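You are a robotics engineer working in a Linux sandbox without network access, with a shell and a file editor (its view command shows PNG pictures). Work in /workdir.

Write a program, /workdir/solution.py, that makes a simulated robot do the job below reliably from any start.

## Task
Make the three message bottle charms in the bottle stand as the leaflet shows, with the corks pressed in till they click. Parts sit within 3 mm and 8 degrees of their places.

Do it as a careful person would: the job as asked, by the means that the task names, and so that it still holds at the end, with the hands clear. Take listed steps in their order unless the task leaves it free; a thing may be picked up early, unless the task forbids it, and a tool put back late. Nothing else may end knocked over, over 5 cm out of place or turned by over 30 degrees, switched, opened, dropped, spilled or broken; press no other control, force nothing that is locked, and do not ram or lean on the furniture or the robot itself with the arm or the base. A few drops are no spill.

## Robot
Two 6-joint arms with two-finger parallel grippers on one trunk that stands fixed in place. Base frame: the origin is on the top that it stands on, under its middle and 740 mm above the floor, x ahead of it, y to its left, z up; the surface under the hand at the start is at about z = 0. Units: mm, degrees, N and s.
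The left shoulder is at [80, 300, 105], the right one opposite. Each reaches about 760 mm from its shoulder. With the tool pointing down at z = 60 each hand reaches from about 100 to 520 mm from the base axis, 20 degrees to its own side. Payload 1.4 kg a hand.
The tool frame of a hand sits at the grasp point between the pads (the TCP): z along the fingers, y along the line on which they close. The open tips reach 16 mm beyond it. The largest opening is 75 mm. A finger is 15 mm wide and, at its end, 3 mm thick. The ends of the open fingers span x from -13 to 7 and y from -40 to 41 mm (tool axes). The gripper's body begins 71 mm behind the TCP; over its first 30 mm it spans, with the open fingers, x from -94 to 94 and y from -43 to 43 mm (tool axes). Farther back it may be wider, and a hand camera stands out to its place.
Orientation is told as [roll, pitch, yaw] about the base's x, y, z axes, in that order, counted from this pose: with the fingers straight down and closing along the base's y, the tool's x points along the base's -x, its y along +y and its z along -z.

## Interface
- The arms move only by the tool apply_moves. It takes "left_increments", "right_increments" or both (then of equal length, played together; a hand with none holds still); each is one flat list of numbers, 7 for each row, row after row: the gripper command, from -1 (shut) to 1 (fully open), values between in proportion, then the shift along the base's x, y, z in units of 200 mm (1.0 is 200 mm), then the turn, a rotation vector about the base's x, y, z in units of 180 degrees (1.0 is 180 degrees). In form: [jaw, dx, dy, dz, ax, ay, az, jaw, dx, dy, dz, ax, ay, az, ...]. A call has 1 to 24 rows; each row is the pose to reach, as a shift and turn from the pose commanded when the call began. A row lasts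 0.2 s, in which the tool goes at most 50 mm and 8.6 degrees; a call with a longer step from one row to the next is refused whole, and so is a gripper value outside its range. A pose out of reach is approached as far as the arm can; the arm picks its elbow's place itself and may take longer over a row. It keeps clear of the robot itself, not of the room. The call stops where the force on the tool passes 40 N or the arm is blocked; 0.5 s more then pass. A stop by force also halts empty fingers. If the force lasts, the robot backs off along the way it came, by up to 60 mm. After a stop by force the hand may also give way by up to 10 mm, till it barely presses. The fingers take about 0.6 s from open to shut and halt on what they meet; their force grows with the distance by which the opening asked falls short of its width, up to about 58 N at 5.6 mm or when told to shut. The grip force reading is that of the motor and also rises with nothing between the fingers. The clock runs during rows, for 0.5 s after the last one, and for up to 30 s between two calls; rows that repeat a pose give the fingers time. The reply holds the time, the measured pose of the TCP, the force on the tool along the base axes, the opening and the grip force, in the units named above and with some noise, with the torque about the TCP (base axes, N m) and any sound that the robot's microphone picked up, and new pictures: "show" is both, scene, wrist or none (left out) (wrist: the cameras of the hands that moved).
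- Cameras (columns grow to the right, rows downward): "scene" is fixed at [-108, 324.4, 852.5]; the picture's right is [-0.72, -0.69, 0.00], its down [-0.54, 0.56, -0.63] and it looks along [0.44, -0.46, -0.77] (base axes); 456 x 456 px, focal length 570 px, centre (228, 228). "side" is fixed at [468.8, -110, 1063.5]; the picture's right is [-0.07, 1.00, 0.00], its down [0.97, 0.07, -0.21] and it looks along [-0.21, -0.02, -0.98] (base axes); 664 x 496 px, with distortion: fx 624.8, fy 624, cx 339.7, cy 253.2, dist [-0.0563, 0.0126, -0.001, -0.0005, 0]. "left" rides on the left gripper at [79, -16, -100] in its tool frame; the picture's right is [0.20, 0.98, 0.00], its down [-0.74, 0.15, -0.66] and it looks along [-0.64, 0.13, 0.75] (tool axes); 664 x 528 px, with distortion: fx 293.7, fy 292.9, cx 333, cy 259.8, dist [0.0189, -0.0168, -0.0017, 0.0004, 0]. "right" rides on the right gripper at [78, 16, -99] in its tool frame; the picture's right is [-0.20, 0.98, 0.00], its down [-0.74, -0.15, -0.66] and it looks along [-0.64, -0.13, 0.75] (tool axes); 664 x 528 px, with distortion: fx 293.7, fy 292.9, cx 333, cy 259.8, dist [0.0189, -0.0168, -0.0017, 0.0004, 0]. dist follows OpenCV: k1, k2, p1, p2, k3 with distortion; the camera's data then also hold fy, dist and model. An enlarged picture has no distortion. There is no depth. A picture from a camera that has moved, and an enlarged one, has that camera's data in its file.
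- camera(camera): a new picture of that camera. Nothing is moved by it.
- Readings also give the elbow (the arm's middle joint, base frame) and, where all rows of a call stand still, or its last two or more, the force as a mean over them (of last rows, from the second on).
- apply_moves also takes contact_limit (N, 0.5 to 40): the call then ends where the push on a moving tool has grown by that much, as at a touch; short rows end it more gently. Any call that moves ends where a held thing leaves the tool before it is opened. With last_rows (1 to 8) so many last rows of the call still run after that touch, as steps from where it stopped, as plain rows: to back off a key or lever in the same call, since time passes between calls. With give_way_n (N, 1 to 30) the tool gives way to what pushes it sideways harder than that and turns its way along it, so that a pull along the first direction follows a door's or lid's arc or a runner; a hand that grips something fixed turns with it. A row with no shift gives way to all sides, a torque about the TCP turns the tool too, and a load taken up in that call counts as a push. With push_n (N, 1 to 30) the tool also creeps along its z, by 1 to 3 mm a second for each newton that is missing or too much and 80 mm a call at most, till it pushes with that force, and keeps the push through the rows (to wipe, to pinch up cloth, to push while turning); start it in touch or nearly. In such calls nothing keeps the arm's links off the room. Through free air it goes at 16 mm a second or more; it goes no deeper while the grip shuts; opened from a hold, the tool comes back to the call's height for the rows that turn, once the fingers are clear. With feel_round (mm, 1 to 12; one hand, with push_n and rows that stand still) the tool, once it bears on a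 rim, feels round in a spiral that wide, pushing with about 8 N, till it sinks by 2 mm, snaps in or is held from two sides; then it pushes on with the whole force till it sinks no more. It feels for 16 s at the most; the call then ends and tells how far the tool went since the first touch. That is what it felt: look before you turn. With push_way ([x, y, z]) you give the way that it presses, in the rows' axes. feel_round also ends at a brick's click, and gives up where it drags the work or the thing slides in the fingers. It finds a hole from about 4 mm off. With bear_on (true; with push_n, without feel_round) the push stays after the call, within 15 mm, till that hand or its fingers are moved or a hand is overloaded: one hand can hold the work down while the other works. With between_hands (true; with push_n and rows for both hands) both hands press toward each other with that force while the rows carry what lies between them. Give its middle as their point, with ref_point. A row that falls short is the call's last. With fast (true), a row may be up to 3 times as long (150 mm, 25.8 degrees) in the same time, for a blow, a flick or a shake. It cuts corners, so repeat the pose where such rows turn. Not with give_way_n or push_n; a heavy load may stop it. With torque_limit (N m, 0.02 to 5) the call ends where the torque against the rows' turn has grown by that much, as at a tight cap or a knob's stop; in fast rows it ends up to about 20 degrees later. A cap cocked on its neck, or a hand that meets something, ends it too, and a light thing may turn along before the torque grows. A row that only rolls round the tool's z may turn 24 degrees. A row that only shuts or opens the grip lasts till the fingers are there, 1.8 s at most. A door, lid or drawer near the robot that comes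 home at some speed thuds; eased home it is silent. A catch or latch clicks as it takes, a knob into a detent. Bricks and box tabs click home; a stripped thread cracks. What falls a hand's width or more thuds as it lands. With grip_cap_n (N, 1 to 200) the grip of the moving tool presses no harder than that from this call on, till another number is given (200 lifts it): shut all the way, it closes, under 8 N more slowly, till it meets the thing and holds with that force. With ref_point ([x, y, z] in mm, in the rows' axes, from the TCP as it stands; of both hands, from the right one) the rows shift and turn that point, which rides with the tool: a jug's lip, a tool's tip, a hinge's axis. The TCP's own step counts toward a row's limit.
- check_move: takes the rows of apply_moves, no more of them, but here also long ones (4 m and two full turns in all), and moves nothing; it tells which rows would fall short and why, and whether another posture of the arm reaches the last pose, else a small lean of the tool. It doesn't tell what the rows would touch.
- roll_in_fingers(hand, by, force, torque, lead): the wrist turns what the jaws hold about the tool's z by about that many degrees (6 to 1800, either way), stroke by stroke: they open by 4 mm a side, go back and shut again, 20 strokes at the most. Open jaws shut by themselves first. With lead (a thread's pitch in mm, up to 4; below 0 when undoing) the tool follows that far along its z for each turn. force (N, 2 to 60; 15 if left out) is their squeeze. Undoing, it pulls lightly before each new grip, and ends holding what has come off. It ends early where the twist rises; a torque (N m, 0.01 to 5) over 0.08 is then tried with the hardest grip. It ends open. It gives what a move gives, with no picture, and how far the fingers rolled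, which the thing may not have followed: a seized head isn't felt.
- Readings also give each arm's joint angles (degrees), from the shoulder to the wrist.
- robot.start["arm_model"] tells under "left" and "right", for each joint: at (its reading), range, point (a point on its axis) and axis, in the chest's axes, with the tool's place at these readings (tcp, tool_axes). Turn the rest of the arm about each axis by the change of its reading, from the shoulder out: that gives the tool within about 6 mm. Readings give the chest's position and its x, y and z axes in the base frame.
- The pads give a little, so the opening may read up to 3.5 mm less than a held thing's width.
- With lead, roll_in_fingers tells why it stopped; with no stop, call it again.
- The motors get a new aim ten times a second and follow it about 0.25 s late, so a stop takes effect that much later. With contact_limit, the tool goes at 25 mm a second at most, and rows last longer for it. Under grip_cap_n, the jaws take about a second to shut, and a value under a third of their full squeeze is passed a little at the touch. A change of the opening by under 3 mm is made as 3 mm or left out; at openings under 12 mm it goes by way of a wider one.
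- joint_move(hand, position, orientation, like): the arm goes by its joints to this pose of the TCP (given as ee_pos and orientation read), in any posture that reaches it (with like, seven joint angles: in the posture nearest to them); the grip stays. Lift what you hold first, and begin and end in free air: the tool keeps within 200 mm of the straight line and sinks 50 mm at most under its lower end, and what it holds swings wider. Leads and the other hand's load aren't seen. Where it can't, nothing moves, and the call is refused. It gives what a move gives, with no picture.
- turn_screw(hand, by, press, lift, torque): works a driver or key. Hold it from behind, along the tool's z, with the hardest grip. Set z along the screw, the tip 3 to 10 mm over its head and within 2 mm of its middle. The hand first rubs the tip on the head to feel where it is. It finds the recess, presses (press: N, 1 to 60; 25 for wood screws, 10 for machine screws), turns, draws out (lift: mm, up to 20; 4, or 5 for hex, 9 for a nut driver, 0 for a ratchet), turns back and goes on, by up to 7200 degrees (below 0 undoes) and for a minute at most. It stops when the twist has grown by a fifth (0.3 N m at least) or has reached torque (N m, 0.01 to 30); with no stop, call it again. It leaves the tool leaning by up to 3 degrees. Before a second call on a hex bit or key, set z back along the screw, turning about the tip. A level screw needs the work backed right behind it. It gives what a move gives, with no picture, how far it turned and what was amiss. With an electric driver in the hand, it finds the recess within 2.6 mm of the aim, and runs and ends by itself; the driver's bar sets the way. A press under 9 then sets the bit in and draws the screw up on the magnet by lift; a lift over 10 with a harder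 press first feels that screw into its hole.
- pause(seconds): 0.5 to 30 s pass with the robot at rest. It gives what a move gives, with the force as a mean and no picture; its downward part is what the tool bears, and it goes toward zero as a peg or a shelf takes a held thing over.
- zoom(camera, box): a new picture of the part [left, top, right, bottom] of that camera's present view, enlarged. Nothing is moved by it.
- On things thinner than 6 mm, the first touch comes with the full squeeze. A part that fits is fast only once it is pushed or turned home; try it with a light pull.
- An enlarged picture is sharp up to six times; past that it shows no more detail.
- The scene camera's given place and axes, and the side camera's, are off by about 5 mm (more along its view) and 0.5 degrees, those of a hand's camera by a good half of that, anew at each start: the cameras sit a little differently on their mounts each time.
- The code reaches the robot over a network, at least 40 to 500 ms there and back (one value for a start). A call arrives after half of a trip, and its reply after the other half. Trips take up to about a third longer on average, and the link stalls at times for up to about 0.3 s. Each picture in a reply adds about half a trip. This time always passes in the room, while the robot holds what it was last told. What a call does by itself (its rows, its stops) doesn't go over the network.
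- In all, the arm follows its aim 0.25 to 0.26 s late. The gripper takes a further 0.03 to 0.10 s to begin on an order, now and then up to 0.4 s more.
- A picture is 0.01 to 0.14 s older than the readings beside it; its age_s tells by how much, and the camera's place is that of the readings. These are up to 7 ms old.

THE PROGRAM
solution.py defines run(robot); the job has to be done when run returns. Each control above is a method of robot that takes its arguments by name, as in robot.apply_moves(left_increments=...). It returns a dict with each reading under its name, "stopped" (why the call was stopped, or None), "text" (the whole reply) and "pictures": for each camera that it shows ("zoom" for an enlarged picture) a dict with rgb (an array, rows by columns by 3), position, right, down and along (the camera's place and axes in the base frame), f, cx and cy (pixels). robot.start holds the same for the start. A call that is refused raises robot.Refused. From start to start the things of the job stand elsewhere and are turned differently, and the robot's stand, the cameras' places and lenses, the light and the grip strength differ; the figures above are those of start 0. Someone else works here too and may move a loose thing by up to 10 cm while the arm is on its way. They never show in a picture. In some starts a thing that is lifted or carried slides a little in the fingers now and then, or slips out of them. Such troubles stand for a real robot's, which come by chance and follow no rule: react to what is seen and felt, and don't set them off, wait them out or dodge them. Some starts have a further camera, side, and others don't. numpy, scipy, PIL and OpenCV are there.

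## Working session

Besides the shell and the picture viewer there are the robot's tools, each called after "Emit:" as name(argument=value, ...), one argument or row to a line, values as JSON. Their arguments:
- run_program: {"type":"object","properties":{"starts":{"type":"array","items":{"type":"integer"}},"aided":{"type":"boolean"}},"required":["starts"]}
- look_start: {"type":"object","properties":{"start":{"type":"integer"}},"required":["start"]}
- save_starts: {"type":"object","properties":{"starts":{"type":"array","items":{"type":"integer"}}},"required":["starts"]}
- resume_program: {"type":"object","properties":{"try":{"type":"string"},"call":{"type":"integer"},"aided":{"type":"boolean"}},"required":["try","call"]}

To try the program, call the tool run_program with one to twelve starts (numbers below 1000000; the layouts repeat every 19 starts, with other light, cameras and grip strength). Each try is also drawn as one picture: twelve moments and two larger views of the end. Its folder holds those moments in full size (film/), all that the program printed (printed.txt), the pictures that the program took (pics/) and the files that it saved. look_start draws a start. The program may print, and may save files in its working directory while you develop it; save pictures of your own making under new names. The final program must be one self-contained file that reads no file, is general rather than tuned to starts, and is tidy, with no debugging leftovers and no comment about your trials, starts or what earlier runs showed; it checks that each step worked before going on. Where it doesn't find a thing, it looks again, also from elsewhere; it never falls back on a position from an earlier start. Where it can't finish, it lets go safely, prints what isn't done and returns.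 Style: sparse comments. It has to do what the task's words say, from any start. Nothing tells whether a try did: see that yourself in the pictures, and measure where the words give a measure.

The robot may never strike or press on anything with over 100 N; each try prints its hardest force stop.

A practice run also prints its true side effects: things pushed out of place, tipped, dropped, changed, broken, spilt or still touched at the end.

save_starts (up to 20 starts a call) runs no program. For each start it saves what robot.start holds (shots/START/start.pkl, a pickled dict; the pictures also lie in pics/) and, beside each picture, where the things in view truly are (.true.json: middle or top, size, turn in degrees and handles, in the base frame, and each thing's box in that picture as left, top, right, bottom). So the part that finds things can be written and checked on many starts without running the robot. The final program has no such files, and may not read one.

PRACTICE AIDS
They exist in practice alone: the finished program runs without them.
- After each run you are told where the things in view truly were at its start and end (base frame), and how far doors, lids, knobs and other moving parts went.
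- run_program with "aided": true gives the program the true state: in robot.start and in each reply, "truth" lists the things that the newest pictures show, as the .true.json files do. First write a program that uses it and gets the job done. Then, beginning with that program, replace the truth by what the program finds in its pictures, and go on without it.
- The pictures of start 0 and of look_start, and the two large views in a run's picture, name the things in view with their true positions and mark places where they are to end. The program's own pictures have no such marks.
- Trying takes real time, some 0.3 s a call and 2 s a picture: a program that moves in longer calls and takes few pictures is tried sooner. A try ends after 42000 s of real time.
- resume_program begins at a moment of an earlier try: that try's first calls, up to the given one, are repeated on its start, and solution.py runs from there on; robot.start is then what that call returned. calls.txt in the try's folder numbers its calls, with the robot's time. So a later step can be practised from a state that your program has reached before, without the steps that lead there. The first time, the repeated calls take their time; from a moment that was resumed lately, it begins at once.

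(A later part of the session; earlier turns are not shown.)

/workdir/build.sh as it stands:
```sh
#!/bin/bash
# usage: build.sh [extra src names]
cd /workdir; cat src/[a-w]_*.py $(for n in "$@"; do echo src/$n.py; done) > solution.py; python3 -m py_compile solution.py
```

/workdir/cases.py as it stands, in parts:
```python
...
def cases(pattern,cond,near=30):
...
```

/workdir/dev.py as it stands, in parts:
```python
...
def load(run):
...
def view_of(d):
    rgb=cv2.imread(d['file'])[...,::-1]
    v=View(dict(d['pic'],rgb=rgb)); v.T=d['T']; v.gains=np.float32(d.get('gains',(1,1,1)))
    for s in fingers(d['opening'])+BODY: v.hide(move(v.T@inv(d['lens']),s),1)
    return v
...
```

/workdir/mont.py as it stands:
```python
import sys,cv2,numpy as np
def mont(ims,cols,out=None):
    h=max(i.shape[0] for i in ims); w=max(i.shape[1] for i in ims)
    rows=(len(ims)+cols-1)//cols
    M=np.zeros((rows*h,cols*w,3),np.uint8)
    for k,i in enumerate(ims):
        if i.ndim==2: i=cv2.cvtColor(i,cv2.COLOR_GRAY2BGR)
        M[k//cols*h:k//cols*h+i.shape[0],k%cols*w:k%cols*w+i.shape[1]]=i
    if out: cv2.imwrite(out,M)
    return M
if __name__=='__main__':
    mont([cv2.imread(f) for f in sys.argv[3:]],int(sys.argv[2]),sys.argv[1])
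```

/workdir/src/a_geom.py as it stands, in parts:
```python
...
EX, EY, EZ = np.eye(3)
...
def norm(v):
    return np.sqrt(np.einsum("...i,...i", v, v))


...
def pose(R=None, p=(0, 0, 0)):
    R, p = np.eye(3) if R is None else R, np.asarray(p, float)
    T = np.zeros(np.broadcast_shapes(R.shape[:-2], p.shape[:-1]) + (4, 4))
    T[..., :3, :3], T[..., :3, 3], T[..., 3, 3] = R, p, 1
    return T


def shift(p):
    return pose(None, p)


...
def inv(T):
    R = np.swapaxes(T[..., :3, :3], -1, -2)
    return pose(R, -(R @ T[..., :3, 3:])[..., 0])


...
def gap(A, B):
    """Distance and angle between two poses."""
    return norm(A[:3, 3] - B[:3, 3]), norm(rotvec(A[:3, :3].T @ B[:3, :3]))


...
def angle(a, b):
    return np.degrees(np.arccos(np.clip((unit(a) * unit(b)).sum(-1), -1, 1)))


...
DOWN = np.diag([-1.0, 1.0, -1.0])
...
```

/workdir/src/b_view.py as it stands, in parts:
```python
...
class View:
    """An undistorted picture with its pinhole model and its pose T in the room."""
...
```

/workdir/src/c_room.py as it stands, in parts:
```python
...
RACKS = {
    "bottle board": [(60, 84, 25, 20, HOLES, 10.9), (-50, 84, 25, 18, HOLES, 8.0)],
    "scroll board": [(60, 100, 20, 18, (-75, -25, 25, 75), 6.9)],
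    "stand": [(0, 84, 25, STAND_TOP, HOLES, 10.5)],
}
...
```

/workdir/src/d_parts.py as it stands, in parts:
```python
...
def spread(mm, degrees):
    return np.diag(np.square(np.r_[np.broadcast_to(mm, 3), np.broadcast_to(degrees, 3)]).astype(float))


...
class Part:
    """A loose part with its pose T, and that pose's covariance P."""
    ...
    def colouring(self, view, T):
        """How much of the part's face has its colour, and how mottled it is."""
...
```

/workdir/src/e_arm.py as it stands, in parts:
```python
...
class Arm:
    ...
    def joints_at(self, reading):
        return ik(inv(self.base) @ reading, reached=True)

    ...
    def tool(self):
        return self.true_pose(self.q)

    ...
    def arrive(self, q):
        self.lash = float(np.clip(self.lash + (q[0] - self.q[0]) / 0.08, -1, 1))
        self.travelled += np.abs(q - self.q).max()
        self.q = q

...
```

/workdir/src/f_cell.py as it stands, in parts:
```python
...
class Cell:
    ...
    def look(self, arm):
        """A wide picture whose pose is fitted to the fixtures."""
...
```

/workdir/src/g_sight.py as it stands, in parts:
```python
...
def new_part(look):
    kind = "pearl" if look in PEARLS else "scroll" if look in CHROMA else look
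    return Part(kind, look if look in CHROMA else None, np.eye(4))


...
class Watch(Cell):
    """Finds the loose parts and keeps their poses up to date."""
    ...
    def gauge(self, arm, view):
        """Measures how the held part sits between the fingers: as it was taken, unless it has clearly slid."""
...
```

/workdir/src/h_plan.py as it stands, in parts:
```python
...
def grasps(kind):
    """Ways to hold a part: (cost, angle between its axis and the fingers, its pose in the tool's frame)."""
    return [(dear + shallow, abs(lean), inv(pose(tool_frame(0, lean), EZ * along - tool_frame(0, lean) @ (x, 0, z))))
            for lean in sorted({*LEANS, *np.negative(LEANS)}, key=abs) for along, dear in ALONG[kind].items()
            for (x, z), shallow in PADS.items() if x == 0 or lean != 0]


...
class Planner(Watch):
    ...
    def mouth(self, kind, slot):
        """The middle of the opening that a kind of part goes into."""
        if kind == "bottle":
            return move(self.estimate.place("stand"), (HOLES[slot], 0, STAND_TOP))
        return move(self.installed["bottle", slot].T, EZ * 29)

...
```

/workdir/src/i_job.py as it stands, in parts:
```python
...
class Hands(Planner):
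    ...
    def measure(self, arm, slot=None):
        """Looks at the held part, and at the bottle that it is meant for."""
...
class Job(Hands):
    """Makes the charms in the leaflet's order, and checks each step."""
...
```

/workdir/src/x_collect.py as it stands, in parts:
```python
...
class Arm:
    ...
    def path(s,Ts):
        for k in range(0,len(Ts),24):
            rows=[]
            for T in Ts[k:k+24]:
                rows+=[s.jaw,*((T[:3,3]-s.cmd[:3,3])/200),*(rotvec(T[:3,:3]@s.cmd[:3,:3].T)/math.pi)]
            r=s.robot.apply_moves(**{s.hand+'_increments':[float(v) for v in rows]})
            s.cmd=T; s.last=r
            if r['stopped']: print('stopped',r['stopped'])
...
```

```bash
cd /workdir && cat rp.py; cat src/c_room.py; ./build.sh x_dev x_exp
```

```text
"""rp.py N runs...: replays the first N wide pictures of dev runs through Cell.look."""
from dev import *
from multiprocessing import Pool
if os.environ.get('OLD'):
    for f in sorted(glob.glob('/workdir/bak/c13a/[a-w]_*.py')): exec(compile(open(f).read(),f,'exec'))
def pic_of(d): return dict(d['pic'],rgb=cv2.imread(d['file'])[...,::-1])
class Fake:
    def camera(s,camera): return dict(pictures={camera:s.pic})
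def shares(v,name,P):
    own,_,o,_=fixture_edges(name,move(inv(P),v.eye)); pts=move(P,own); uv=v.pixels(pts)
    shown=v.sees(uv)&(norm(pts-v.eye)<520)&(unit(pts-v.eye)[:,2]<-.25)
    m,n,seen=match_edges(v,name,P,2,v.T)[:3]
    good=m[np.abs(((v.pixels(move(P,m))-seen)*n).sum(1))<0.8] if len(m) else m
    g=(norm(own[:,None]-good[None]).min(1)<1e-6) if len(good) else np.zeros(len(own),bool)
    X=np.abs(o[:,0])>0.6
    return int((g&X).sum()),int((shown&X).sum()),int((g&~X).sum()),int((shown&~X).sum())
def replay(run,N,verbose=False,spoil=None):
    V=[d for d in load(run) if d['tag']=='wide']
    R=Fake(); R.start=dict(pictures={})
    for hand,side in (('left',1),('right',-1)):
        d=next((d for d in V if d['hand']==hand),None)
        if d is None: return None
        T=shift((60,300*side,0))@fk(d['q'])
        R.start[hand+'_ee_pos']=T[:3,3]; R.start[hand+'_orientation']=Rotation.from_matrix(T[:3,:3]@DOWN).as_euler('xyz',degrees=True); R.start['pictures'][hand]=pic_of(d)
    c=Cell(R); rows=[]
    if spoil is not None:
        rng=np.random.default_rng(spoil[0])
        for hand in c.arms:
            k=c.estimate.index[hand]; c.estimate.x[k]+=spoil[1]*rng.normal(size=len(k))*ERROR_SPREAD
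    for k,d in enumerate(V[:N]):
        arm=c.arms[d['hand']]; R.pic=pic_of(d); arm.reply={arm.hand+'_gripper_width':d['opening']}; arm.arrive(d['q'])
        before=arm.tool@arm.lens; t=time.time()
        v=c.look(arm)
        s={n[:3]:shares(v,n,P) for n,P in c.estimate.places().items()}
        s={n:a for n,a in s.items() if a[1]+a[3]>70}
        bad=[n for n,a in s.items() if (a[1]>=20 and a[0]<.15*a[1]) or (a[3]>=20 and a[2]<.15*a[3])]
        rows.append((k,bad,sorted(c.astray),len(v.matched)))
        if verbose: print(k,arm.hand,[m[:3] for m in v.matched],c.astray or '',s,'BAD' if bad else '','inno',np.array(gap(before,v.T)),'%.1fs'%(time.time()-t))
    return rows,{n:c.estimate[n].copy() for n in c.estimate.known}
def one(a):
    try: return a,replay(a[0],a[1],spoil=a[2])
    except Exception as e: return a,None
if __name__=='__main__':
    N=int(sys.argv[1]); runs=[os.path.basename(r) for p in sys.argv[2:] for r in sorted(glob.glob('runs/'+p)) if os.path.exists(r+'/views.pkl')]
    spoil=eval(os.environ.get('SPOIL','None'))
    if len(runs)==1: print(replay(runs[0],N,True,spoil and (spoil[0]+int(runs[0].split('start')[1]),spoil[1]))[1]); sys.exit()
    n=bad=late=0
    with Pool(2) as p:
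        for a,r in p.imap(one,[(r,N,spoil and (spoil[0]+int(r.split('start')[1]),spoil[1])) for r in runs]):
            if r is None: print(a[0],'none'); continue
            rows,places=r; n+=1
            odd=[(k,b,[x[:3] for x in s]) for k,b,s,m in rows if b or s]
            if odd or len(places)<3: print(a[0],len(places),odd,flush=True)
            bad+=bool(odd); late+=any(k>=N-5 for k,_,_ in odd) or len(places)<3
    print('runs',n,'odd',bad,'odd late',late)


# ---------------------------------------------------------------- boards and stand

# In their own frames x runs along the rows of holes. A rack is (y, half length, half width, top, holes, radius).
BOARD, FELT, FELT_Z = (120, 130, 8), (115, 125), 8.45
STAND_TOP, STAND_FLOOR, HOLES = 22.0, 12.0, (-56, 0, 56)
RACKS = {
    "bottle board": [(60, 84, 25, 20, HOLES, 10.9), (-50, 84, 25, 18, HOLES, 8.0)],
    "scroll board": [(60, 100, 20, 18, (-75, -25, 25, 75), 6.9)],
    "stand": [(0, 84, 25, STAND_TOP, HOLES, 10.5)],
}
BRIGHTER, LESS_BLUE = np.array([1.0, 0, 0]), np.array([1.0, 0, -1])


def fixture_edges(name, eye):
    """Points on a fixture's edges, their directions, outward normals and the outward change of colour."""
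    rows = []

    def box(y, a, b, z, change, wanted=lambda n, facing: True):
        for n, half, length in ((EX, a, b), (-EX, a, b), (EY, b, a), (-EY, b, a)):
            middle, along = n * half + (0, y, z), np.cross(EZ, n)
            if wanted(n, unit(eye - middle) @ n):
                t = np.arange(2.5 - length, length - 2, 4.0)[:, None]
                rows.append((middle + t * along, along, n, change))

    for y, a, b, top, holes, radius in RACKS[name]:
        box(y, a - 0.15, b - 0.12, top, -BRIGHTER)
        n = bearing(np.arange(0, 360, 22.5))
        rows += [(n * radius + (x, y, top), np.cross(EZ, n), n, BRIGHTER) for x in holes]
    if name == "stand":
        box(0, 84, 25, 6, -BRIGHTER, lambda n, facing: facing > 0.25)
        box(0, 84, 30, 6, BRIGHTER, lambda n, facing: n[1] and -0.15 < facing < 0)
    else:
        box(0, *FELT, FELT_Z, LESS_BLUE)
    return [np.concatenate([np.broadcast_to(row[k], row[0].shape) for row in rows]) for k in range(4)]


def fixture_boxes(name):
    """Solid boxes standing on the table, as (y, half length, half width, top)."""
    return [rack[:4] for rack in RACKS[name]] + [(0, 84, 30, 6) if name == "stand" else (0, *BOARD)]


def match_edges(view, name, place, reach, T):
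    """Pairs the fixture's edges with steps of colour up to reach pixels away; also gives the normals of those shown."""
    own, along, out, change = fixture_edges(name, move(inv(place), T[:3, 3]))
    pts = move(place, own)
    uv, n = image_normals(view, pts, along @ place[:3, :3].T, out @ place[:3, :3].T, T)
    steps = np.arange(-reach - 1.5, reach + 1.6, 0.5)
    line = uv[:, None] + n[:, None] * steps[:, None]
    colour = (sample(view.rgb, line) * change[:, None]).sum(-1)
    rise = (colour[:, 4:] - colour[:, :-4]) * view.sees(line[:, 2:-2])
    offset, height = peak(rise * (1 - 0.3 * (steps[2:-2] / (reach + 1)) ** 2), steps[2:-2])
    shown = view.sees(uv) & (norm(pts - T[:3, 3]) < 520) & (unit(pts - T[:3, 3])[:, 2] < -0.25)
    found = shown & (height > 0.045 * sample(view.rgb[..., 0], uv).clip(70))
    return own[found], n[found], (uv + n * offset[:, None])[found], out[found], out[shown]


def matched_share(matched, shown):
    """The share of edges that matched, by their normals; low if those facing along x or along y did not."""
    ways = [[((np.abs(out[:, 0]) > 0.6) == lengthwise).sum() for out in (matched, shown)] for lengthwise in (0, 1)]
    return min([len(matched) / max(len(shown), 1)] + [3 * good / due for good, due in ways if due >= 20])


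def rough_score(view, name, place, cameras):
    """For each camera pose, how well the stand's edges or the outline of a board's felt agree with the picture."""
    own, _, out, change = fixture_edges(name, EZ * 500)
    keep = (change[:, 2] != 0) | (name == "stand")
    inner, outer = (view.pixels(move(place, own[keep] + s * out[keep]), np.array(cameras)) for s in (-3, 3))
    step = (np.log((sample(view.rgb, outer) + 8) / (sample(view.rgb, inner) + 8)) * change[keep]).sum(-1)
    return (np.clip(step, -0.1, 0.4) * view.sees(inner) * view.sees(outer)).sum(1)


def best_places(layers, kernels, pts, yaws, count):
    """Slides turned kernels over pictures from above; gives the best (x, y, yaw)."""
    found = []
    for yaw in yaws:
        score = sum(cv2.filter2D(layer.astype(np.float32), -1, kernel.astype(np.float32),
                                 borderType=cv2.BORDER_CONSTANT)
                    for layer, kernel in zip(layers, kernels(yaw)))
        at = np.unravel_index(score.argmax(), score.shape)
        found.append((score[at], np.array([*pts[at][:2], yaw])))
    found.sort(key=lambda item: -item[0])
    kept = []
    for _, p in found:
        if all(norm(p[:2] - k[:2]) > 30 or abs(wrap(p[2] - k[2])) > 20 for k in kept):
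            kept.append(p)
    return kept[:count]


def guess_places(view, name, taken):
    """Rough places of a fixture in one picture, outside the fixtures in taken."""
    stand = name == "stand"
    step, half = (2.0, 96) if stand else (5.0, 200)
    rgb, valid, pts = view.from_above((80, -850), (700, 420), step, STAND_TOP if stand else FELT_Z)
    for other, place in taken.items():
        if other != "stand":
            valid &= (np.abs(move(inv(place), pts)[..., :2]) > BOARD[:2]).any(-1)
    if valid.sum() * step ** 2 < 20000:
        return []
    span = np.arange(-half, half + 1, step)
    around = np.dstack([*np.meshgrid(span, span), np.zeros((len(span),) * 2)])
    if stand:
        light = np.log(rgb[..., 0] + 8)
        gx, gy = cv2.Sobel(light, -1, 1, 0), cv2.Sobel(light, -1, 0, 1)
        weight = cv2.erode(valid.astype(np.uint8), np.ones((5, 5))) / (np.hypot(gx, gy) + 0.5)

        def top_edges(yaw):
            own = around @ turn(EZ, yaw)
            holes = norm(own[:, :, None] - np.outer(HOLES, EX)).min(2) - 10.5
            sides = (RACKS[name][0][1:3] - np.abs(own[..., :2])).min(-1)
            return np.gradient(np.tanh(holes / 2) + 0.6 * np.tanh(sides / 2))[::-1]

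        return best_places((gx * weight, gy * weight), top_edges, pts, np.arange(-180, 0, 2.0), 4)
    blue = blueness(rgb)
    felt = np.clip((blue - np.percentile(blue[valid], 25) - 0.4) / 0.25, -1, 1) * valid

    def pattern(yaw):
        x, y, _ = np.moveaxis(around @ turn(EZ, yaw), -1, 0)
        margin = np.maximum(np.abs(x) - FELT[0], np.abs(y) - FELT[1])
        kernel = np.where(margin < 0, 1.0, -1.5 * (margin < 25))
        for middle, a, b, *_ in RACKS[name]:
            kernel[(np.abs(x) < a) & (np.abs(y - middle) < b)] = -2.0
        return (kernel,)

    return best_places((felt,), pattern, pts, np.arange(-180, 180, 5.0), 3)


def find_leaflet(views, places):
    """The middle and direction of the leaflet's lower edge, with y pointing behind it."""
    votes = 0.0
    for view in views:
        rgb, valid, pts = view.from_above((250, -750), (800, 350), 4.0, 0.0)
        for name, place in places.items():
            valid &= (np.abs(move(inv(place), pts)[..., :2]) > np.add(fixture_boxes(name)[-1][1:3], 6)).any(-1)
        if valid.sum() > 500:
            near = view.from_above((100, -650), (400, 150), 8.0, 0.0)
            wood = np.percentile(blueness(near[0])[near[1]], 30) if near[1].sum() > 100 else -0.55
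            votes = votes + np.clip((blueness(rgb) - wood - 0.28) / 0.1, -1, 1) * valid
    span = np.arange(-260, 261, 4.0)
    around = np.dstack([*np.meshgrid(span, span), np.zeros((len(span),) * 2)])

    def edge(yaw):
        x, y, _ = np.moveaxis(around @ turn(EZ, yaw), -1, 0)
        sheet = np.clip(np.minimum(210 - np.abs(x), y) / 4, -1, 1)
        return (sheet * (np.abs(y) < 22) * (np.abs(x) < 255),)

    return flat(*best_places((np.clip(votes, -2, 2),), edge, pts, np.arange(-130, -49, 1.0), 1)[0])


# What sets a true tool pose off from the read one: (name, expected value, spread).
ARM_ERRORS = [
    ("offset", [0] * 6, [0.7, 1.0, 1.0, 2.5, 2.0, 2.0]),
    ("sag", [0, 0.045, 0.05, 0.25, 0.42, 0], [0, 0.02, 0.04, 0.1, 0.15, 0]),
    ("play", [-0.08, 0, 0, 0.15, 0.09, 0.11], [0.025, 0, 0, 0.06, 0.04, 0.05]),
    ("foot", [3, 0, -1, 0, -0.8, 0], [9, 6, 5, 0.4, 0.7, 0]),
    ("mount", [0] * 6, [2.2, 2.2, 2.2, 0.35, 0.35, 0.35]),
    ("drift", [0] * 6, [0.3, 0.3, 0.3, 0.06, 0.06, 0.06]),
]
ERROR = {name: slice(6 * k, 6 * k + 6) for k, (name, _, _) in enumerate(ARM_ERRORS)}
ERROR_MEAN, ERROR_SPREAD = (np.concatenate([row[k] for row in ARM_ERRORS]).astype(float) for k in (1, 2))


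def joint_error(errors, torque, lash):
    bearing_on = np.tanh(torque / 0.05)
    bearing_on[..., 0] = lash
    return errors[ERROR["offset"]] + errors[ERROR["sag"]] * torque + errors[ERROR["play"]] * bearing_on


Tally = collections.namedtuple("Tally", "good shown share")


class Estimate:
    """One Kalman filter over both arms' errors and the places of the fixtures."""

    def __init__(self):
        n = len(ERROR_MEAN)
        self.index = {"left": np.arange(n), "right": np.arange(n, 2 * n)}
        self.index.update({name: 2 * n + 3 * k + np.arange(3) for k, name in enumerate(RACKS)})
        self.reset()

    def reset(self):
        self.x = np.concatenate([ERROR_MEAN, ERROR_MEAN, np.zeros(3 * len(RACKS))])
        self.P = np.diag(np.concatenate([ERROR_SPREAD, ERROR_SPREAD, np.ones(3 * len(RACKS))]) ** 2)
        self.known = set()

    def __getitem__(self, name):
        return self.x[self.index[name]]

    def place(self, name):
        return flat(*self[name])

    def places(self):
        return {name: self.place(name) for name in RACKS if name in self.known}

    def age(self, hand, travel):
        """The part of an arm's error that the model misses fades as the joints move."""
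        k, keep = self.index[hand][ERROR["drift"]], math.exp(-0.02 - travel / 40)
        self.x[k] *= keep
        self.P[k] *= keep
        self.P[:, k] *= keep
        self.P[k, k] += (1 - keep ** 2) * ERROR_SPREAD[ERROR["drift"]] ** 2

    def sensitivity(self, hand, camera, x):
        """The camera's pose, and how it shifts and turns with each of the arm's errors."""
        T = camera(x[self.index[hand]])
        back = inv(T)

        def change(errors):
            D = back @ camera(errors)
            return np.r_[D[:3, 3], rotvec(D[:3, :3])]

        return T, slope(change, x[self.index[hand]])[1]

    def rows(self, view, hand, name, x, T, A, own):
        """Pixels of a fixture's points, and their Jacobian over the whole state."""
        at = x[self.index[name]]
        uv, J = slope(lambda d: view.pixels(move(flat(*(at + d[6:])), own), T @ nudge(d[:6])).ravel(), np.zeros(9))
        rows = np.zeros((len(uv), len(x)))
        rows[:, self.index[hand]], rows[:, self.index[name]] = J[:, :6] @ A, J[:, 6:]
        return uv.reshape(-1, 2), rows.reshape(len(own), 2, -1)

    def doubt(self, view, hand, camera, names):
        """Largest spread, in pixels, of where the fixtures are expected."""
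        T, A = self.sensitivity(hand, camera, self.x)
        spread = [0.0]
        for name in names:
            own = fixture_edges(name, EZ * 500)[0][::7]
            uv, rows = self.rows(view, hand, name, self.x, T, A, own)
            spread += [math.sqrt(np.trace(r @ self.P @ r.T)) for r in rows[view.sees(uv)]]
        return max(spread)

    def fit(self, view, hand, camera, names, prior, P, reach, x):
        """Fits fixtures' edges from x on; gives the state, its covariance and a tally for each fixture."""
        tally = {}
        for reach in [r for r in (14, 10, 7, 4.5, 3) if r <= reach] + [2, 2]:
            T, A = self.sensitivity(hand, camera, x)
            H, g = np.zeros_like(P), np.zeros_like(x)
            scale = reach / 3.5 if reach > 2 else 0.45
            for name in names:
                own, n, seen, out, shown = match_edges(view, name, flat(*x[self.index[name]]), reach, T)
                tally[name] = Tally(own[:0], len(shown), 0.0)
                if len(own) >= 8:
                    uv, rows = self.rows(view, hand, name, x, T, A, own)
                    r, rows = ((uv - seen) * n).sum(1), np.einsum("ij,ijk->ik", n, rows)
                    good = np.abs(r) < 0.8
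                    tally[name] = Tally(own[good], len(shown), matched_share(out[good], shown))
                    w = 1 / (1 + (r / scale) ** 2) / (2 * scale) ** 2
                    H += rows.T @ (rows * w[:, None])
                    g += rows.T @ (w * (rows @ (x - prior) - r))
            after = np.linalg.solve(np.eye(len(x)) + P @ H, P)
            x = prior + after @ g
        return x, (after + after.T) / 2, tally

    def aimed(self, view, hand, camera, names):
        """The state with the camera's direction searched coarsely, for an arm that is little known yet."""
        arm = self.index[hand]
        T, A = self.sensitivity(hand, camera, self.x)
        turns = grid(np.arange(-10, 10.1, 1.0), np.arange(-10, 10.1, 1.0), np.arange(-6, 6.1, 2.0))
        cameras = [T @ pose(rot(t)) for t in turns]
        scores = sum(rough_score(view, name, self.place(name), cameras) for name in names) - 0.06 * norm(turns) ** 2
        C = self.P[:, arm] @ A.T
        want = np.r_[0, 0, 0, turns[np.argmax(scores)]]
        return self.x + C @ np.linalg.solve(A @ C[arm] + np.diag([1, 1, 1, 0.01, 0.01, 0.01]), want)

    def update(self, view, hand, camera):
        """Takes in a wide picture; gives the fixtures that matched and those that are not where they were."""
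        names, lost, share = list(self.places()), [], {}
        while names:
            doubt = self.doubt(view, hand, camera, names)
            starts = [self.x, self.aimed(view, hand, camera, names)] if doubt > 7 else [self.x]
            fits = [self.fit(view, hand, camera, names, self.x, self.P, 3 + 3 * doubt, start) for start in starts]
            x, P, tally = max(fits, key=lambda fit: sum(row.share * row.shown for row in fit[2].values()))
            share = {name: row.share for name, row in tally.items() if row.shown > 70}
            worst = min(share, key=share.get, default=None)
            if worst is None or share[worst] > (0.5 if doubt > 7 and len(share) == 1 else 0.3):
                if share:
                    self.x, self.P = x, P
                break
            names.remove(worst)
            del share[worst]
            lost.append(worst)
        view.T = camera(self[hand])
        return list(share), lost

    def find(self, view, hand, camera, name):
        """Looks for a fixture anywhere in a wide picture."""
        taken = {other: place for other, place in self.places().items() if other != name}
        k, best = self.index[name], (0.0, None, None)
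        for guess in guess_places(view, name, taken):
            prior, P = self.x.copy(), self.P.copy()
            prior[k], P[k], P[:, k] = guess, 0, 0
            P[k, k] = np.square([30, 30, 10])
            x = prior
            for _ in range(2):
                x, after, tally = self.fit(view, hand, camera, [name], prior, P, 4.5 if name == "stand" else 14, x)
            good, shown, share = tally[name]
            whole = shown > 220
            if name == "stand":
                rims = [(norm(good - (hole, 0, STAND_TOP)) < 12).sum() for hole in HOLES]
                ends = [(good[:, 0] * way > 83).sum() for way in (1, -1)]
                whole = min(rims) >= 7 or (name in self.known and min(ends) >= 4 and sum(rims) >= 10)
            if whole and share > best[0]:
                best = (share, x, after)
        if best[0] < (0.4 if name == "stand" else 0.6):
            return False
        _, self.x, self.P = best
        self.known.add(name)
        view.T = camera(self[hand])
        return True
```

Emit:
run_program(
  starts=[715],
  aided=true,
)

```text
start 715: the program ran to its end; ended at 821 s after 563 calls; force stops 0; side effects: none; picture: runs/065_start715/film.png
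truly, at the start (base frame, mm): charm bottle middle [522.0, 102.0, 10.0], turned 86.0 degrees; pink glass pearl middle [352.0, -471.0, 15.0], turned -132.0 degrees; blue paper scroll middle [331.0, -385.0, 23.0], turned 23.0 degrees; charm bottle middle [433.0, -44.0, 37.0], turned -27.0 degrees; yellow glass pearl middle [493.0, -501.0, 7.0], turned -91.0 degrees; green paper scroll middle [337.0, -347.0, 23.0], turned -164.0 degrees; charm bottle middle [325.0, -50.0, 37.0], turned -59.0 degrees; teal glass pearl middle [418.0, -553.0, 15.0], turned 109.0 degrees; red paper scroll middle [435.0, -473.0, 23.0], turned -140.0 degrees; cork stopper middle [418.0, 179.0, 18.0], turned -114.0 degrees; cork stopper middle [355.0, 144.0, 18.0], turned -53.0 degrees; cork stopper middle [462.0, 77.0, 18.0], turned -99.0 degrees; floral fabric middle [387.0, 330.0, 24.0], its own corners [[320.0, 420.0, 5.0], [261.0, 324.0, 0.0], [400.0, 241.0, 26.0], [510.0, 243.0, 1.0]], 23% lying open; black glass pearl middle [299.0, -419.0, 18.0], turned -91.0 degrees; scroll board middle [348.0, -444.0, 9.0], turned -91.0 degrees; purple paper scroll middle [408.0, -470.0, 23.0], turned -91.0 degrees
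truly, at the end (base frame, mm): charm bottle middle [316.0, -252.0, 41.0], turned 36.0 degrees; pink glass pearl middle [317.0, -140.0, 22.0], turned -61.0 degrees; blue paper scroll middle [317.0, -142.0, 43.0], turned 66.0 degrees; charm bottle middle [316.0, -197.0, 41.0], turned -47.0 degrees; yellow glass pearl middle [315.0, -197.0, 22.0], turned -52.0 degrees; green paper scroll middle [317.0, -197.0, 43.0], turned -137.0 degrees; charm bottle middle [317.0, -141.0, 41.0], turned -77.0 degrees; red paper scroll middle [316.0, -254.0, 43.0], turned -96.0 degrees; cork stopper middle [316.0, -252.0, 76.0], turned 91.0 degrees; cork stopper middle [316.0, -197.0, 76.0], turned 90.0 degrees; cork stopper middle [317.0, -141.0, 76.0], turned 87.0 degrees; black glass pearl middle [299.0, -419.0, 18.0], turned -91.0 degrees; bottle stand middle [316.0, -197.0, 11.0], turned -90.0 degrees; floral fabric middle [387.0, 330.0, 24.0], its own corners [[320.0, 420.0, 5.0], [261.0, 324.0, 0.0], [400.0, 241.0, 26.0], [510.0, 243.0, 1.0]], 23% lying open; scroll board middle [348.0, -444.0, 9.0], turned -91.0 degrees
```

```bash
cd /workdir && ./build.sh; awk '/BEGIN install pearl 2/,/BEGIN install scroll 0/' runs/065_start715/log.txt | cut -c1-170
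```

```text
[234 319s] BEGIN install pearl 2 clock 358.1
[236 321s] look v92 right [-37.  31. -22.  73.  12.  83.] ['sc'] inno [0.67 0.01]
[237 322s] seen f50 teal pearl [ 409.9 -556.6   14.9] [-0.01  0.02  1.  ] q0.74 c0.90 m0.042 k-0.2 err [-0.5  0.3 -0.1] tilt 1/0
[237 322s]    seated [ 409.9 -556.6   14.9] err [-0.5  0.3 -0.1] tilt 0/0
[237 323s] PLAN teal pearl [ 410. -557.   15.] [-0.  0.  1.] right home cost 16 at [-0.  0. 12.] lean -0 open 27.0 fab 770 0s
[238 324s]   jaw 27.0 {} 28.7 0.1
[240 326s] look v94 right [-40.  47. -39.  80.   0.  43.] ['sc'] inno [0.56 0.08]
[241 326s] follow f51 teal pearl [ 409.6 -557.    15. ] [-0.  0.  1.]  err [-0.7  0.  -0. ] tilt 0/0
[241 326s]    seated [ 409.6 -557.    14.9] err [-0.7 -0.  -0.1] tilt 0/0
[242 327s]   line right left [ 0.36 -0.02 -2.27] 0.37 F [ 2.3 -0.9  2.3] w 28.7
[243 328s]   line right left [-0.6   0.16 -1.53] 0.57 F [-0.8  0.9 -0.5] w 28.7
[244 329s]   line right left [-0.15 -0.03 -0.07] 0.37 F [ 1.9 -2.2  0.2] w 28.7
[245 330s]   line right left [ 0.49 -0.4   2.18] 0.16 F [ 2.  -1.1  0.7] w 28.7
[246 330s]   line right left [ 0.34 -0.32  0.68] 0.16 F [ 0.9 -0.4  0.3] w 28.7
[247 332s]   jaw 0 {'grip_cap_n': 14} 11.6 20.8
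[250 337s] look v96 right [11.  6.  8. 75. -1. -2.] ['bo', 'sc', 'st'] inno [0.92 0.17]
[251 338s] gauge f52 teal pearl [ 311.6 -256.9  116.1] [ 0. -0.  1.] q0.63 at [-0.3 -0.4 12.3] ax [-0.  0. -1.] err [ 0.4  0.4 -0.9] tilt 0/11
[251 338s] follow f53 bottle [ 310.  -255.6   41.2] [ 0.01 -0.    1.  ]  err [-0.2 -0.3  0.2] tilt 0/0
[251 338s]    seated [ 310.2 -255.6   41. ] err [ 0.  -0.3  0. ] tilt 0/0
[252 339s]   line right left [ 0.66 -0.93 -0.15] 0.47 F [ 0.9 -0.2  0.8] w 11.6
[253 340s]   line right left [0.4  0.3  1.24] 0.09 F [ 0.8 -0.3  0.7] w 11.6
[254 341s] look v98 right [11.  5. 14. 68. -1. -2.] ['bo', 'sc', 'st'] inno [0.3  0.07]
[255 341s] gauge f54 teal pearl [ 310.4 -254.9   88.9] [ 0. -0.  1.] q0.68 at [-0.4 -0.5 12.2] ax [ 0. -0. -1.] err [ 0.3  0.4 -0.1] tilt 0/11
[255 342s] follow f55 bottle [ 309.8 -255.7   41.2] [0.01 0.   1.  ]  err [-0.3 -0.3  0.2] tilt 1/0
[255 342s]    seated [ 310.2 -255.6   41. ] err [ 0.  -0.3  0. ] tilt 0/0
[256 343s]   line right left [-0.66  0.55 -0.22] 0.13 F [1.5 0.  0.5] w 11.6
[257 343s]   line right left [-0.14  0.09  0.55] 0.14 F [-0.7  0.4  0.8] w 11.6
[258 344s]   line right left [ 0.06 -0.2  -0.12] 0.13 F [0.5 0.4 0.3] w 11.6
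[259 345s]   line right left [ 0.07 -0.23 -0.12] 0.14 F [ 0.4 -0.1  0.5] w 11.6
[260 346s]   jaw 29.0 {} 28.7 0.0
[263 350s] look v100 right [-15.  12.   4.  82. -15.  45.] ['sc', 'st'] inno [1.24 0.16]
[264 351s] PEER 2 v101 slant 0 ['bottle']
[264 351s]    seated [ 310.2 -255.6   18.7] err [ 0.  -0.3 -3.3] tilt 0/11
[264 351s] BEGIN install scroll 0 clock 395.8
```

```bash
cd /workdir && cat > t81.py <<'F'
from dev import *
run='061_start715'
def pic(n):
    j=glob.glob(f'runs/{run}/pics/{n:03d}_*.json')[0]; d=json.load(open(j)); d['rgb']=cv2.imread(j[:-4]+'png')[...,::-1]; return d
class Fake:
    def camera(s,camera): return dict(pictures={camera:s.pic})
    def zoom(s,camera,box): return dict(pictures={'zoom':s.zp})
R=Fake(); R.start=pickle.load(open('shots/1/start.pkl','rb'))
c=Job(R)
files=[os.path.basename(f)[:-4].split('_') for f in sorted(glob.glob(f'runs/{run}/pics/*.png'))]
for n,hand in files:
    n=int(n)
    if n==0 or hand not in c.arms or n>276: continue
    arm=c.arms[hand]; R.pic=pic(n); arm.reply={hand+'_gripper_width':30,'stopped':None}
    arm.arrive(arm.joints_at(View(R.pic).told@inv(arm.mount)))
    before=arm.tool@arm.lens; v=c.look(arm)
    if n>240: print(n,v.matched,np.array(gap(before,v.T)),c.estimate['stand'])
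pickle.dump((c.estimate.x,c.estimate.P,{h:(a.q,a.lash,a.gains,a.tints) for h,a in c.arms.items()}),open('v/s715.pkl','wb'))
F
time python3 t81.py
cat > t82.py <<'F'
exec(open('t81.py').read().split('files=')[0])
ims=[]
for tx,tz in ((0,12),(0,13.5),(0,10),(2,12),(-2,12),(3,13),(-3,13),(0,8)):
    x,P,A=pickle.load(open('v/s715.pkl','rb')); c.estimate.x,c.estimate.P,c.estimate.known=x,P,set(RACKS)
    for h,a in c.arms.items(): a.q,a.lash,a.gains,a.tints=A[h]
    arm=c.arms['right']; b=new_part('bottle'); b.T=shift(c.mouth('bottle',2)+EZ*19); b.P=spread(.4,.1); b.home=2; c.installed['bottle',2]=b
    p=new_part('teal'); c.parts=[b,p]; arm.held=p; arm.taken=arm.grasp=pose(DOWN,(tx,0,tz))
    for n in (277,281):
        R.pic,R.zp=pic(n),pic(n+1); arm.reply={'right_gripper_width':11.6,'stopped':None}
        arm.arrive(arm.joints_at(View(R.pic).told@inv(arm.mount)))
        c.measure(arm,2)
        print((tx,tz),n,'grasp',arm.grasp[:3,3],'pearl',p.place,'bottle',b.place,b.axis,'stand',c.estimate['stand'])
F
python3 t82.py
```

```text
244 ['bottle board', 'scroll board', 'stand'] [0.66 0.04] [ 311.45 -200.7   -90.52]
248 ['bottle board', 'scroll board', 'stand'] [0.21 0.03] [ 311.44 -200.7   -90.52]
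260 ['scroll board', 'stand'] [0.45 0.1 ] [ 311.46 -200.7   -90.52]
263 ['scroll board'] [0.3  0.06] [ 311.49 -200.67  -90.51]
267 ['scroll board'] [0.26 0.04] [ 311.46 -200.69  -90.52]
(0, 12) 277 grasp [ 0.85  0.43 12.69] pearl [ 311.66 -258.51  116.21] bottle [ 311.33 -256.98   41.03] [ 0. -0.  1.] stand [ 311.43 -200.7   -90.52]
(0, 12) 281 grasp [ 0.18  0.08 14.06] pearl [ 312.21 -256.91   87.73] bottle [ 311.51 -256.98   41.05] [0. 0. 1.] stand [ 311.43 -200.7   -90.52]
(0, 13.5) 277 grasp [ 0.32  0.17 13.81] pearl [ 312.23 -258.63  115.08] bottle [ 311.33 -256.98   41.03] [ 0. -0.  1.] stand [ 311.43 -200.7   -90.52]
(0, 13.5) 281 grasp [-0.07  0.11 14.42] pearl [ 312.44 -256.82   87.37] bottle [ 311.51 -256.98   41.05] [0. 0. 1.] stand [ 311.43 -200.7   -90.52]
(0, 10) 277 grasp [ 1.65  0.41 11.25] pearl [ 310.9  -258.72  117.65] bottle [ 311.33 -256.98   41.03] [ 0. -0.  1.] stand [ 311.43 -200.7   -90.52]
(0, 10) 281 grasp [ 0.51  0.17 13.58] pearl [ 311.86 -256.91   88.21] bottle [ 311.51 -256.98   41.05] [0. 0. 1.] stand [ 311.43 -200.7   -90.52]
(2, 12) 277 grasp [ 1.63  0.36 11.89] pearl [ 310.93 -258.76  117.01] bottle [ 311.33 -256.98   41.03] [ 0. -0.  1.] stand [ 311.43 -200.7   -90.52]
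(2, 12) 281 grasp [ 6.66  1.17 22.59] pearl [ 305.65 -257.48   79.2 ] bottle [ 311.37 -256.99   41.02] [0. 0. 1.] stand [ 311.43 -200.7   -90.52]
(-2, 12) 277 grasp [ 0.08  0.2  13.48] pearl [ 312.46 -258.54  115.41] bottle [ 311.33 -256.98   41.03] [ 0. -0.  1.] stand [ 311.43 -200.7   -90.52]
(-2, 12) 281 grasp [-0.43  0.01 14.96] pearl [ 312.81 -256.82   86.82] bottle [ 311.51 -256.98   41.05] [0. 0. 1.] stand [ 311.43 -200.7   -90.52]
(3, 13) 277 grasp [ 1.55  0.28 12.15] pearl [ 311.02 -258.82  116.75] bottle [ 311.33 -256.98   41.03] [ 0. -0.  1.] stand [ 311.43 -200.7   -90.52]
(3, 13) 281 grasp [ 6.94  1.22 22.  ] pearl [ 305.36 -257.51   79.8 ] bottle [ 311.37 -256.99   41.02] [0. 0. 1.] stand [ 311.43 -200.7   -90.52]
(-3, 13) 277 grasp [-0.83 -0.05 15.57] pearl [ 313.39 -258.56  113.32] bottle [ 311.33 -256.98   41.03] [ 0. -0.  1.] stand [ 311.43 -200.7   -90.52]
(-3, 13) 281 grasp [-0.89  0.01 15.59] pearl [ 313.26 -256.71   86.2 ] bottle [ 311.51 -256.98   41.05] [0. 0. 1.] stand [ 311.43 -200.7   -90.52]
(0, 8) 277 grasp [2.53 0.51 9.91] pearl [ 310.03 -258.83  119.  ] bottle [ 311.33 -256.98   41.03] [ 0. -0.  1.] stand [ 311.43 -200.7   -90.52]
(0, 8) 281 grasp [ 0.58  0.18 13.49] pearl [ 311.79 -256.91   88.3 ] bottle [ 311.51 -256.98   41.05] [0. 0. 1.] stand [ 311.43 -200.7   -90.52]
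real	0m8.914s
user	0m13.527s
sys	0m0.232s
```

```bash
cd /workdir && cat > gb.py <<'F'
"""gb.py pattern kind tries: gauge on stored in-hand pictures from slightly wrong grasps."""
from cases import *
import types
from multiprocessing import Pool
if os.environ.get('OLD'):
    for f in sorted(glob.glob('/workdir/bak/c13b/[a-w]_*.py')): exec(compile(open(f).read(),f,'exec'))
kind,tries=sys.argv[2],int(sys.argv[3])
def one(run):
    out=[]
    for run,i,f,d,V,t in cases(run,lambda f:f['tag']=='gauge' and f['kind']==kind):
        if d['grasp'] is None: continue
        v=view_of(d); tool=d['T']@inv(d['lens']); rng=np.random.default_rng(i)
        part=Part(kind,f['colour'],f['T']); col=part.colouring(v,f['T'])[0]
        for k in range(tries):
            g=shift(rng.normal(size=3)*(1.2,0,1.2))@inv(tool)@f['T']
            arm=types.SimpleNamespace(held=part,lens=d['lens'],taken=g,grasp=g)
            try: q=Watch.gauge(None,arm,v)
            except Trouble: q=0
            out.append((run,i,f['colour'],col,q,tool[:3,:3].T@(part.place-t['at']),arm.grasp[:3,3],part.colouring(v,part.T)[0],angle(part.axis,f['T'][:3,2]),inv(tool)@f['T']))
    return out
if __name__=='__main__':
    runs=[os.path.basename(r) for p in sys.argv[1].split() for r in sorted(glob.glob('runs/'+p))]
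    with Pool(2) as p: R=sum(p.map(one,runs,1),[])
    pickle.dump(R,open(f'v/gb_{kind}.pkl','wb'))
    e=np.array([r[5] for r in R]); print(len(R),'rms',np.sqrt((e**2).mean(0)),'>3:',(norm(e)>3).sum(),'>5:',(norm(e)>5).sum(),'lost',sum(r[4]==0 for r in R))
    for c in sorted({str(r[2]) for r in R}): print(c,'colour pct',np.percentile([r[3] for r in R if str(r[2])==c],[0,2,10,50]))
    for r in R:
        if norm(r[5])>4 or r[4]==0: print(r[0],r[1],r[2],'q%.2f'%r[4],'err',r[5].round(1),'at',r[6].round(1),'col %.2f/%.2f'%(r[7],r[3]),'turn %.0f'%r[8])
F
time python3 gb.py "038* 041* 055* 056* 057* 065*" pearl 4 | tail -50
```

```text
24 rms [1.88 0.36 1.43] >3: 1 >5: 1 lost 0
pink colour pct [0.83 0.83 0.83 0.84]
teal colour pct [0.76 0.76 0.76 0.77]
yellow colour pct [0.89 0.89 0.89 0.89]
065_start715 54 teal q0.75 err [8.4 1.2 4.9] at [ 8.4  0.4 17.1] col 0.02/0.76 turn 0
real	0m1.792s
user	0m1.959s
sys	0m0.101s
```

```bash
cd /workdir && python3 - <<'F'
s=open('gb.py').read()
s=s.replace("""    for run,i,f,d,V,t in cases(run,lambda f:f['tag']=='gauge' and f['kind']==kind):
        if d['grasp'] is None: continue
""","""    if not os.path.exists(f'runs/{run}/fits.pkl') or len(glob.glob(f'runs/{run}/pics/*.png'))<50: return out
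    V=load(run)
    for i,f in enumerate(pickle.load(open(f'runs/{run}/fits.pkl','rb'))):
        if f['tag']!='gauge' or f['kind']!=kind or f['view']>=len(V): continue
        d=V[f['view']]; t=dict(at=f['T'][:3,3])
""")
open('gb.py','w').write(s)
F
for r in 027 029 030 031 038 041 055 056 057; do echo $r $(ls runs/${r}_*/pics/*.png 2>/dev/null | wc -l); done; time python3 gb.py "027* 029* 038* 041* 055* 056* 057* 065*" pearl 4 | tail -50
```

```text
027 0
029 0
030 0
031 1563
038 2752
041 1136
055 1261
056 2677
057 2661
888 rms [0.84 0.16 1.08] >3: 7 >5: 6 lost 0
pink colour pct [0.67 0.68 0.78 0.86]
teal colour pct [0.01 0.01 0.7  0.76]
yellow colour pct [0.79 0.81 0.85 0.88]
038_start131 51 teal q0.76 err [9.7 0.9 3.1] at [ 9.3  0.2 14.6] col 0.01/0.69 turn 0
056_start601 55 teal q0.65 err [ 5.   1.  10.8] at [ 5.4  0.6 22.5] col 0.02/0.76 turn 0
056_start601 55 teal q0.66 err [ 5.1  1.1 10.7] at [ 5.5  0.7 22.4] col 0.02/0.76 turn 0
056_start606 55 teal q0.66 err [6.6 1.1 8.3] at [ 6.5  0.7 20.9] col 0.03/0.80 turn 0
056_start610 55 yellow q0.65 err [5.7 1.2 7.1] at [ 5.6  0.8 18.9] col 0.17/0.89 turn 0
065_start715 54 teal q0.75 err [8.8 0.8 4.8] at [ 8.4  0.4 17.1] col 0.02/0.76 turn 0
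real	0m25.043s
user	0m47.790s
sys	0m0.251s
```

```bash
cd /workdir && python3 - <<'F'
import pickle,numpy as np
R=pickle.load(open('v/gb_pearl.pkl','rb'))
for r in R:
    if r[3]<0.6 or r[7]<0.6: print(r[0],r[1],r[2],'q%.2f'%r[4],r[6].round(1),'col %.2f/%.2f'%(r[7],r[3]),r[9][:3,3].round(1))
g=np.array([r[9][:3,3] for r in R if r[3]>0.6]); print(np.percentile(g,[0,1,10,50,90,99,100],axis=0).round(1))
print(np.percentile([r[4] for r in R if r[7]>0.6],[0,1,10,50]))
F
for k in scroll cork bottle; do time python3 gb.py "038* 041* 055* 056* 057* 065*" $k 2 | tail -30; done
```

```text
038_start131 51 teal q0.76 [ 9.3  0.2 14.6] col 0.01/0.69 [-0.4 -0.7 11.4]
056_start601 55 teal q0.65 [ 5.4  0.6 22.5] col 0.02/0.76 [ 0.4 -0.3 11.7]
056_start601 55 teal q0.66 [ 5.5  0.7 22.4] col 0.02/0.76 [ 0.4 -0.3 11.7]
056_start606 55 teal q0.66 [ 6.5  0.7 20.9] col 0.03/0.80 [-0.1 -0.4 12.7]
056_start609 92 teal q0.69 [-0.5 -0.7 11.4] col 0.56/0.55 [ 0.5 -0.4 10. ]
056_start609 92 teal q0.69 [-0.8 -0.7 11.7] col 0.56/0.55 [ 0.5 -0.4 10. ]
056_start609 92 teal q0.68 [ 0.2 -0.5 10.3] col 0.55/0.55 [ 0.5 -0.4 10. ]
056_start609 92 teal q0.68 [-0.4 -0.7 11.3] col 0.56/0.55 [ 0.5 -0.4 10. ]
056_start609 94 teal q0.68 [ 1.1 -0.6  8.9] col 0.52/0.52 [ 0.4 -0.6  9.9]
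056_start609 94 teal q0.69 [ 0.5 -0.7  9.8] col 0.52/0.52 [ 0.4 -0.6  9.9]
056_start609 94 teal q0.68 [ 0.8 -0.7  9.3] col 0.52/0.52 [ 0.4 -0.6  9.9]
056_start609 94 teal q0.69 [-0.4 -0.9 10.9] col 0.53/0.52 [ 0.4 -0.6  9.9]
056_start610 55 yellow q0.65 [ 5.6  0.8 18.9] col 0.17/0.89 [-0.  -0.4 11.7]
056_start610 61 teal q0.67 [ 3.9  0.9 21.8] col 0.01/0.01 [ 4.6  0.9 20.7]
056_start610 61 teal q0.65 [ 3.9  0.9 21.8] col 0.01/0.01 [ 4.6  0.9 20.7]
056_start610 61 teal q0.68 [ 5.1  1.2 19.7] col 0.01/0.01 [ 4.6  0.9 20.7]
056_start610 61 teal q0.71 [ 5.8  1.5 18.6] col 0.01/0.01 [ 4.6  0.9 20.7]
057_start620 58 teal q0.74 [ 7.2  1.2 18.9] col 0.02/0.01 [ 6.3  0.9 20.5]
057_start620 58 teal q0.69 [ 6.   0.9 21. ] col 0.01/0.01 [ 6.3  0.9 20.5]
057_start620 58 teal q0.72 [ 6.8  1.1 19.7] col 0.01/0.01 [ 6.3  0.9 20.5]
057_start620 58 teal q0.70 [ 6.4  1.  20.3] col 0.01/0.01 [ 6.3  0.9 20.5]
065_start715 54 teal q0.75 [ 8.4  0.4 17.1] col 0.02/0.76 [-0.4 -0.5 12.2]
[[-4.  -1.7 10.2]
 [-3.8 -1.4 10.7]
 [-1.3 -0.5 11.2]
 [-0.1 -0.2 12.3]
 [ 1.2  0.3 14.6]
 [ 3.4  0.6 16.6]
 [ 6.1  0.6 16.8]]
[0.58798466 0.61479515 0.67310157 0.70970935]
444 rms [0.62 0.13 0.99] >3: 8 >5: 0 lost 0
blue colour pct [0.84 0.86 0.93 0.98]
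green colour pct [0.93 0.95 0.99 1.  ]
red colour pct [1. 1. 1. 1.]
1054 rms [0.62 0.13 0.92] >3: 14 >5: 2 lost 0
None colour pct [0.08 0.55 0.69 0.82]
038_start203 176 None q0.72 err [ 2.6  0.6 -5.4] at [-5.4 -0.  11.8] col 0.81/0.82 turn 22
057_start623 116 None q0.47 err [-1.6  0.2  6.6] at [-1.8  0.1 18.8] col 0.76/0.65 turn 36
990 rms [0.68 0.19 1.02] >3: 5 >5: 4 lost 0
None colour pct [0.   0.02 0.16 0.64]
041_start336 79 None q0.41 err [-4.4 -2.5  9.7] at [-17.1  -2.8  33.3] col 0.48/0.46 turn 1
041_start336 79 None q0.42 err [-5.4 -2.4 10.9] at [-18.1  -2.7  34.5] col 0.48/0.46 turn 1
041_start336 84 None q0.41 err [-5.3  1.6  3.6] at [-12.8   3.1  28.1] col 0.19/0.15 turn 1
041_start336 87 None q0.43 err [-6.3  1.8  4.4] at [-13.4   3.2  29.3] col 0.17/0.12 turn 1
056_start600 34 None q0.50 err [-2.7 -0.4  4. ] at [-5.4  0.1 30.1] col 0.16/0.16 turn 3
real	0m50.860s
user	1m35.521s
sys	0m2.836s

real	2m11.512s
user	4m14.293s
sys	0m2.859s

real	4m48.402s
user	9m0.752s
sys	0m19.365s
```

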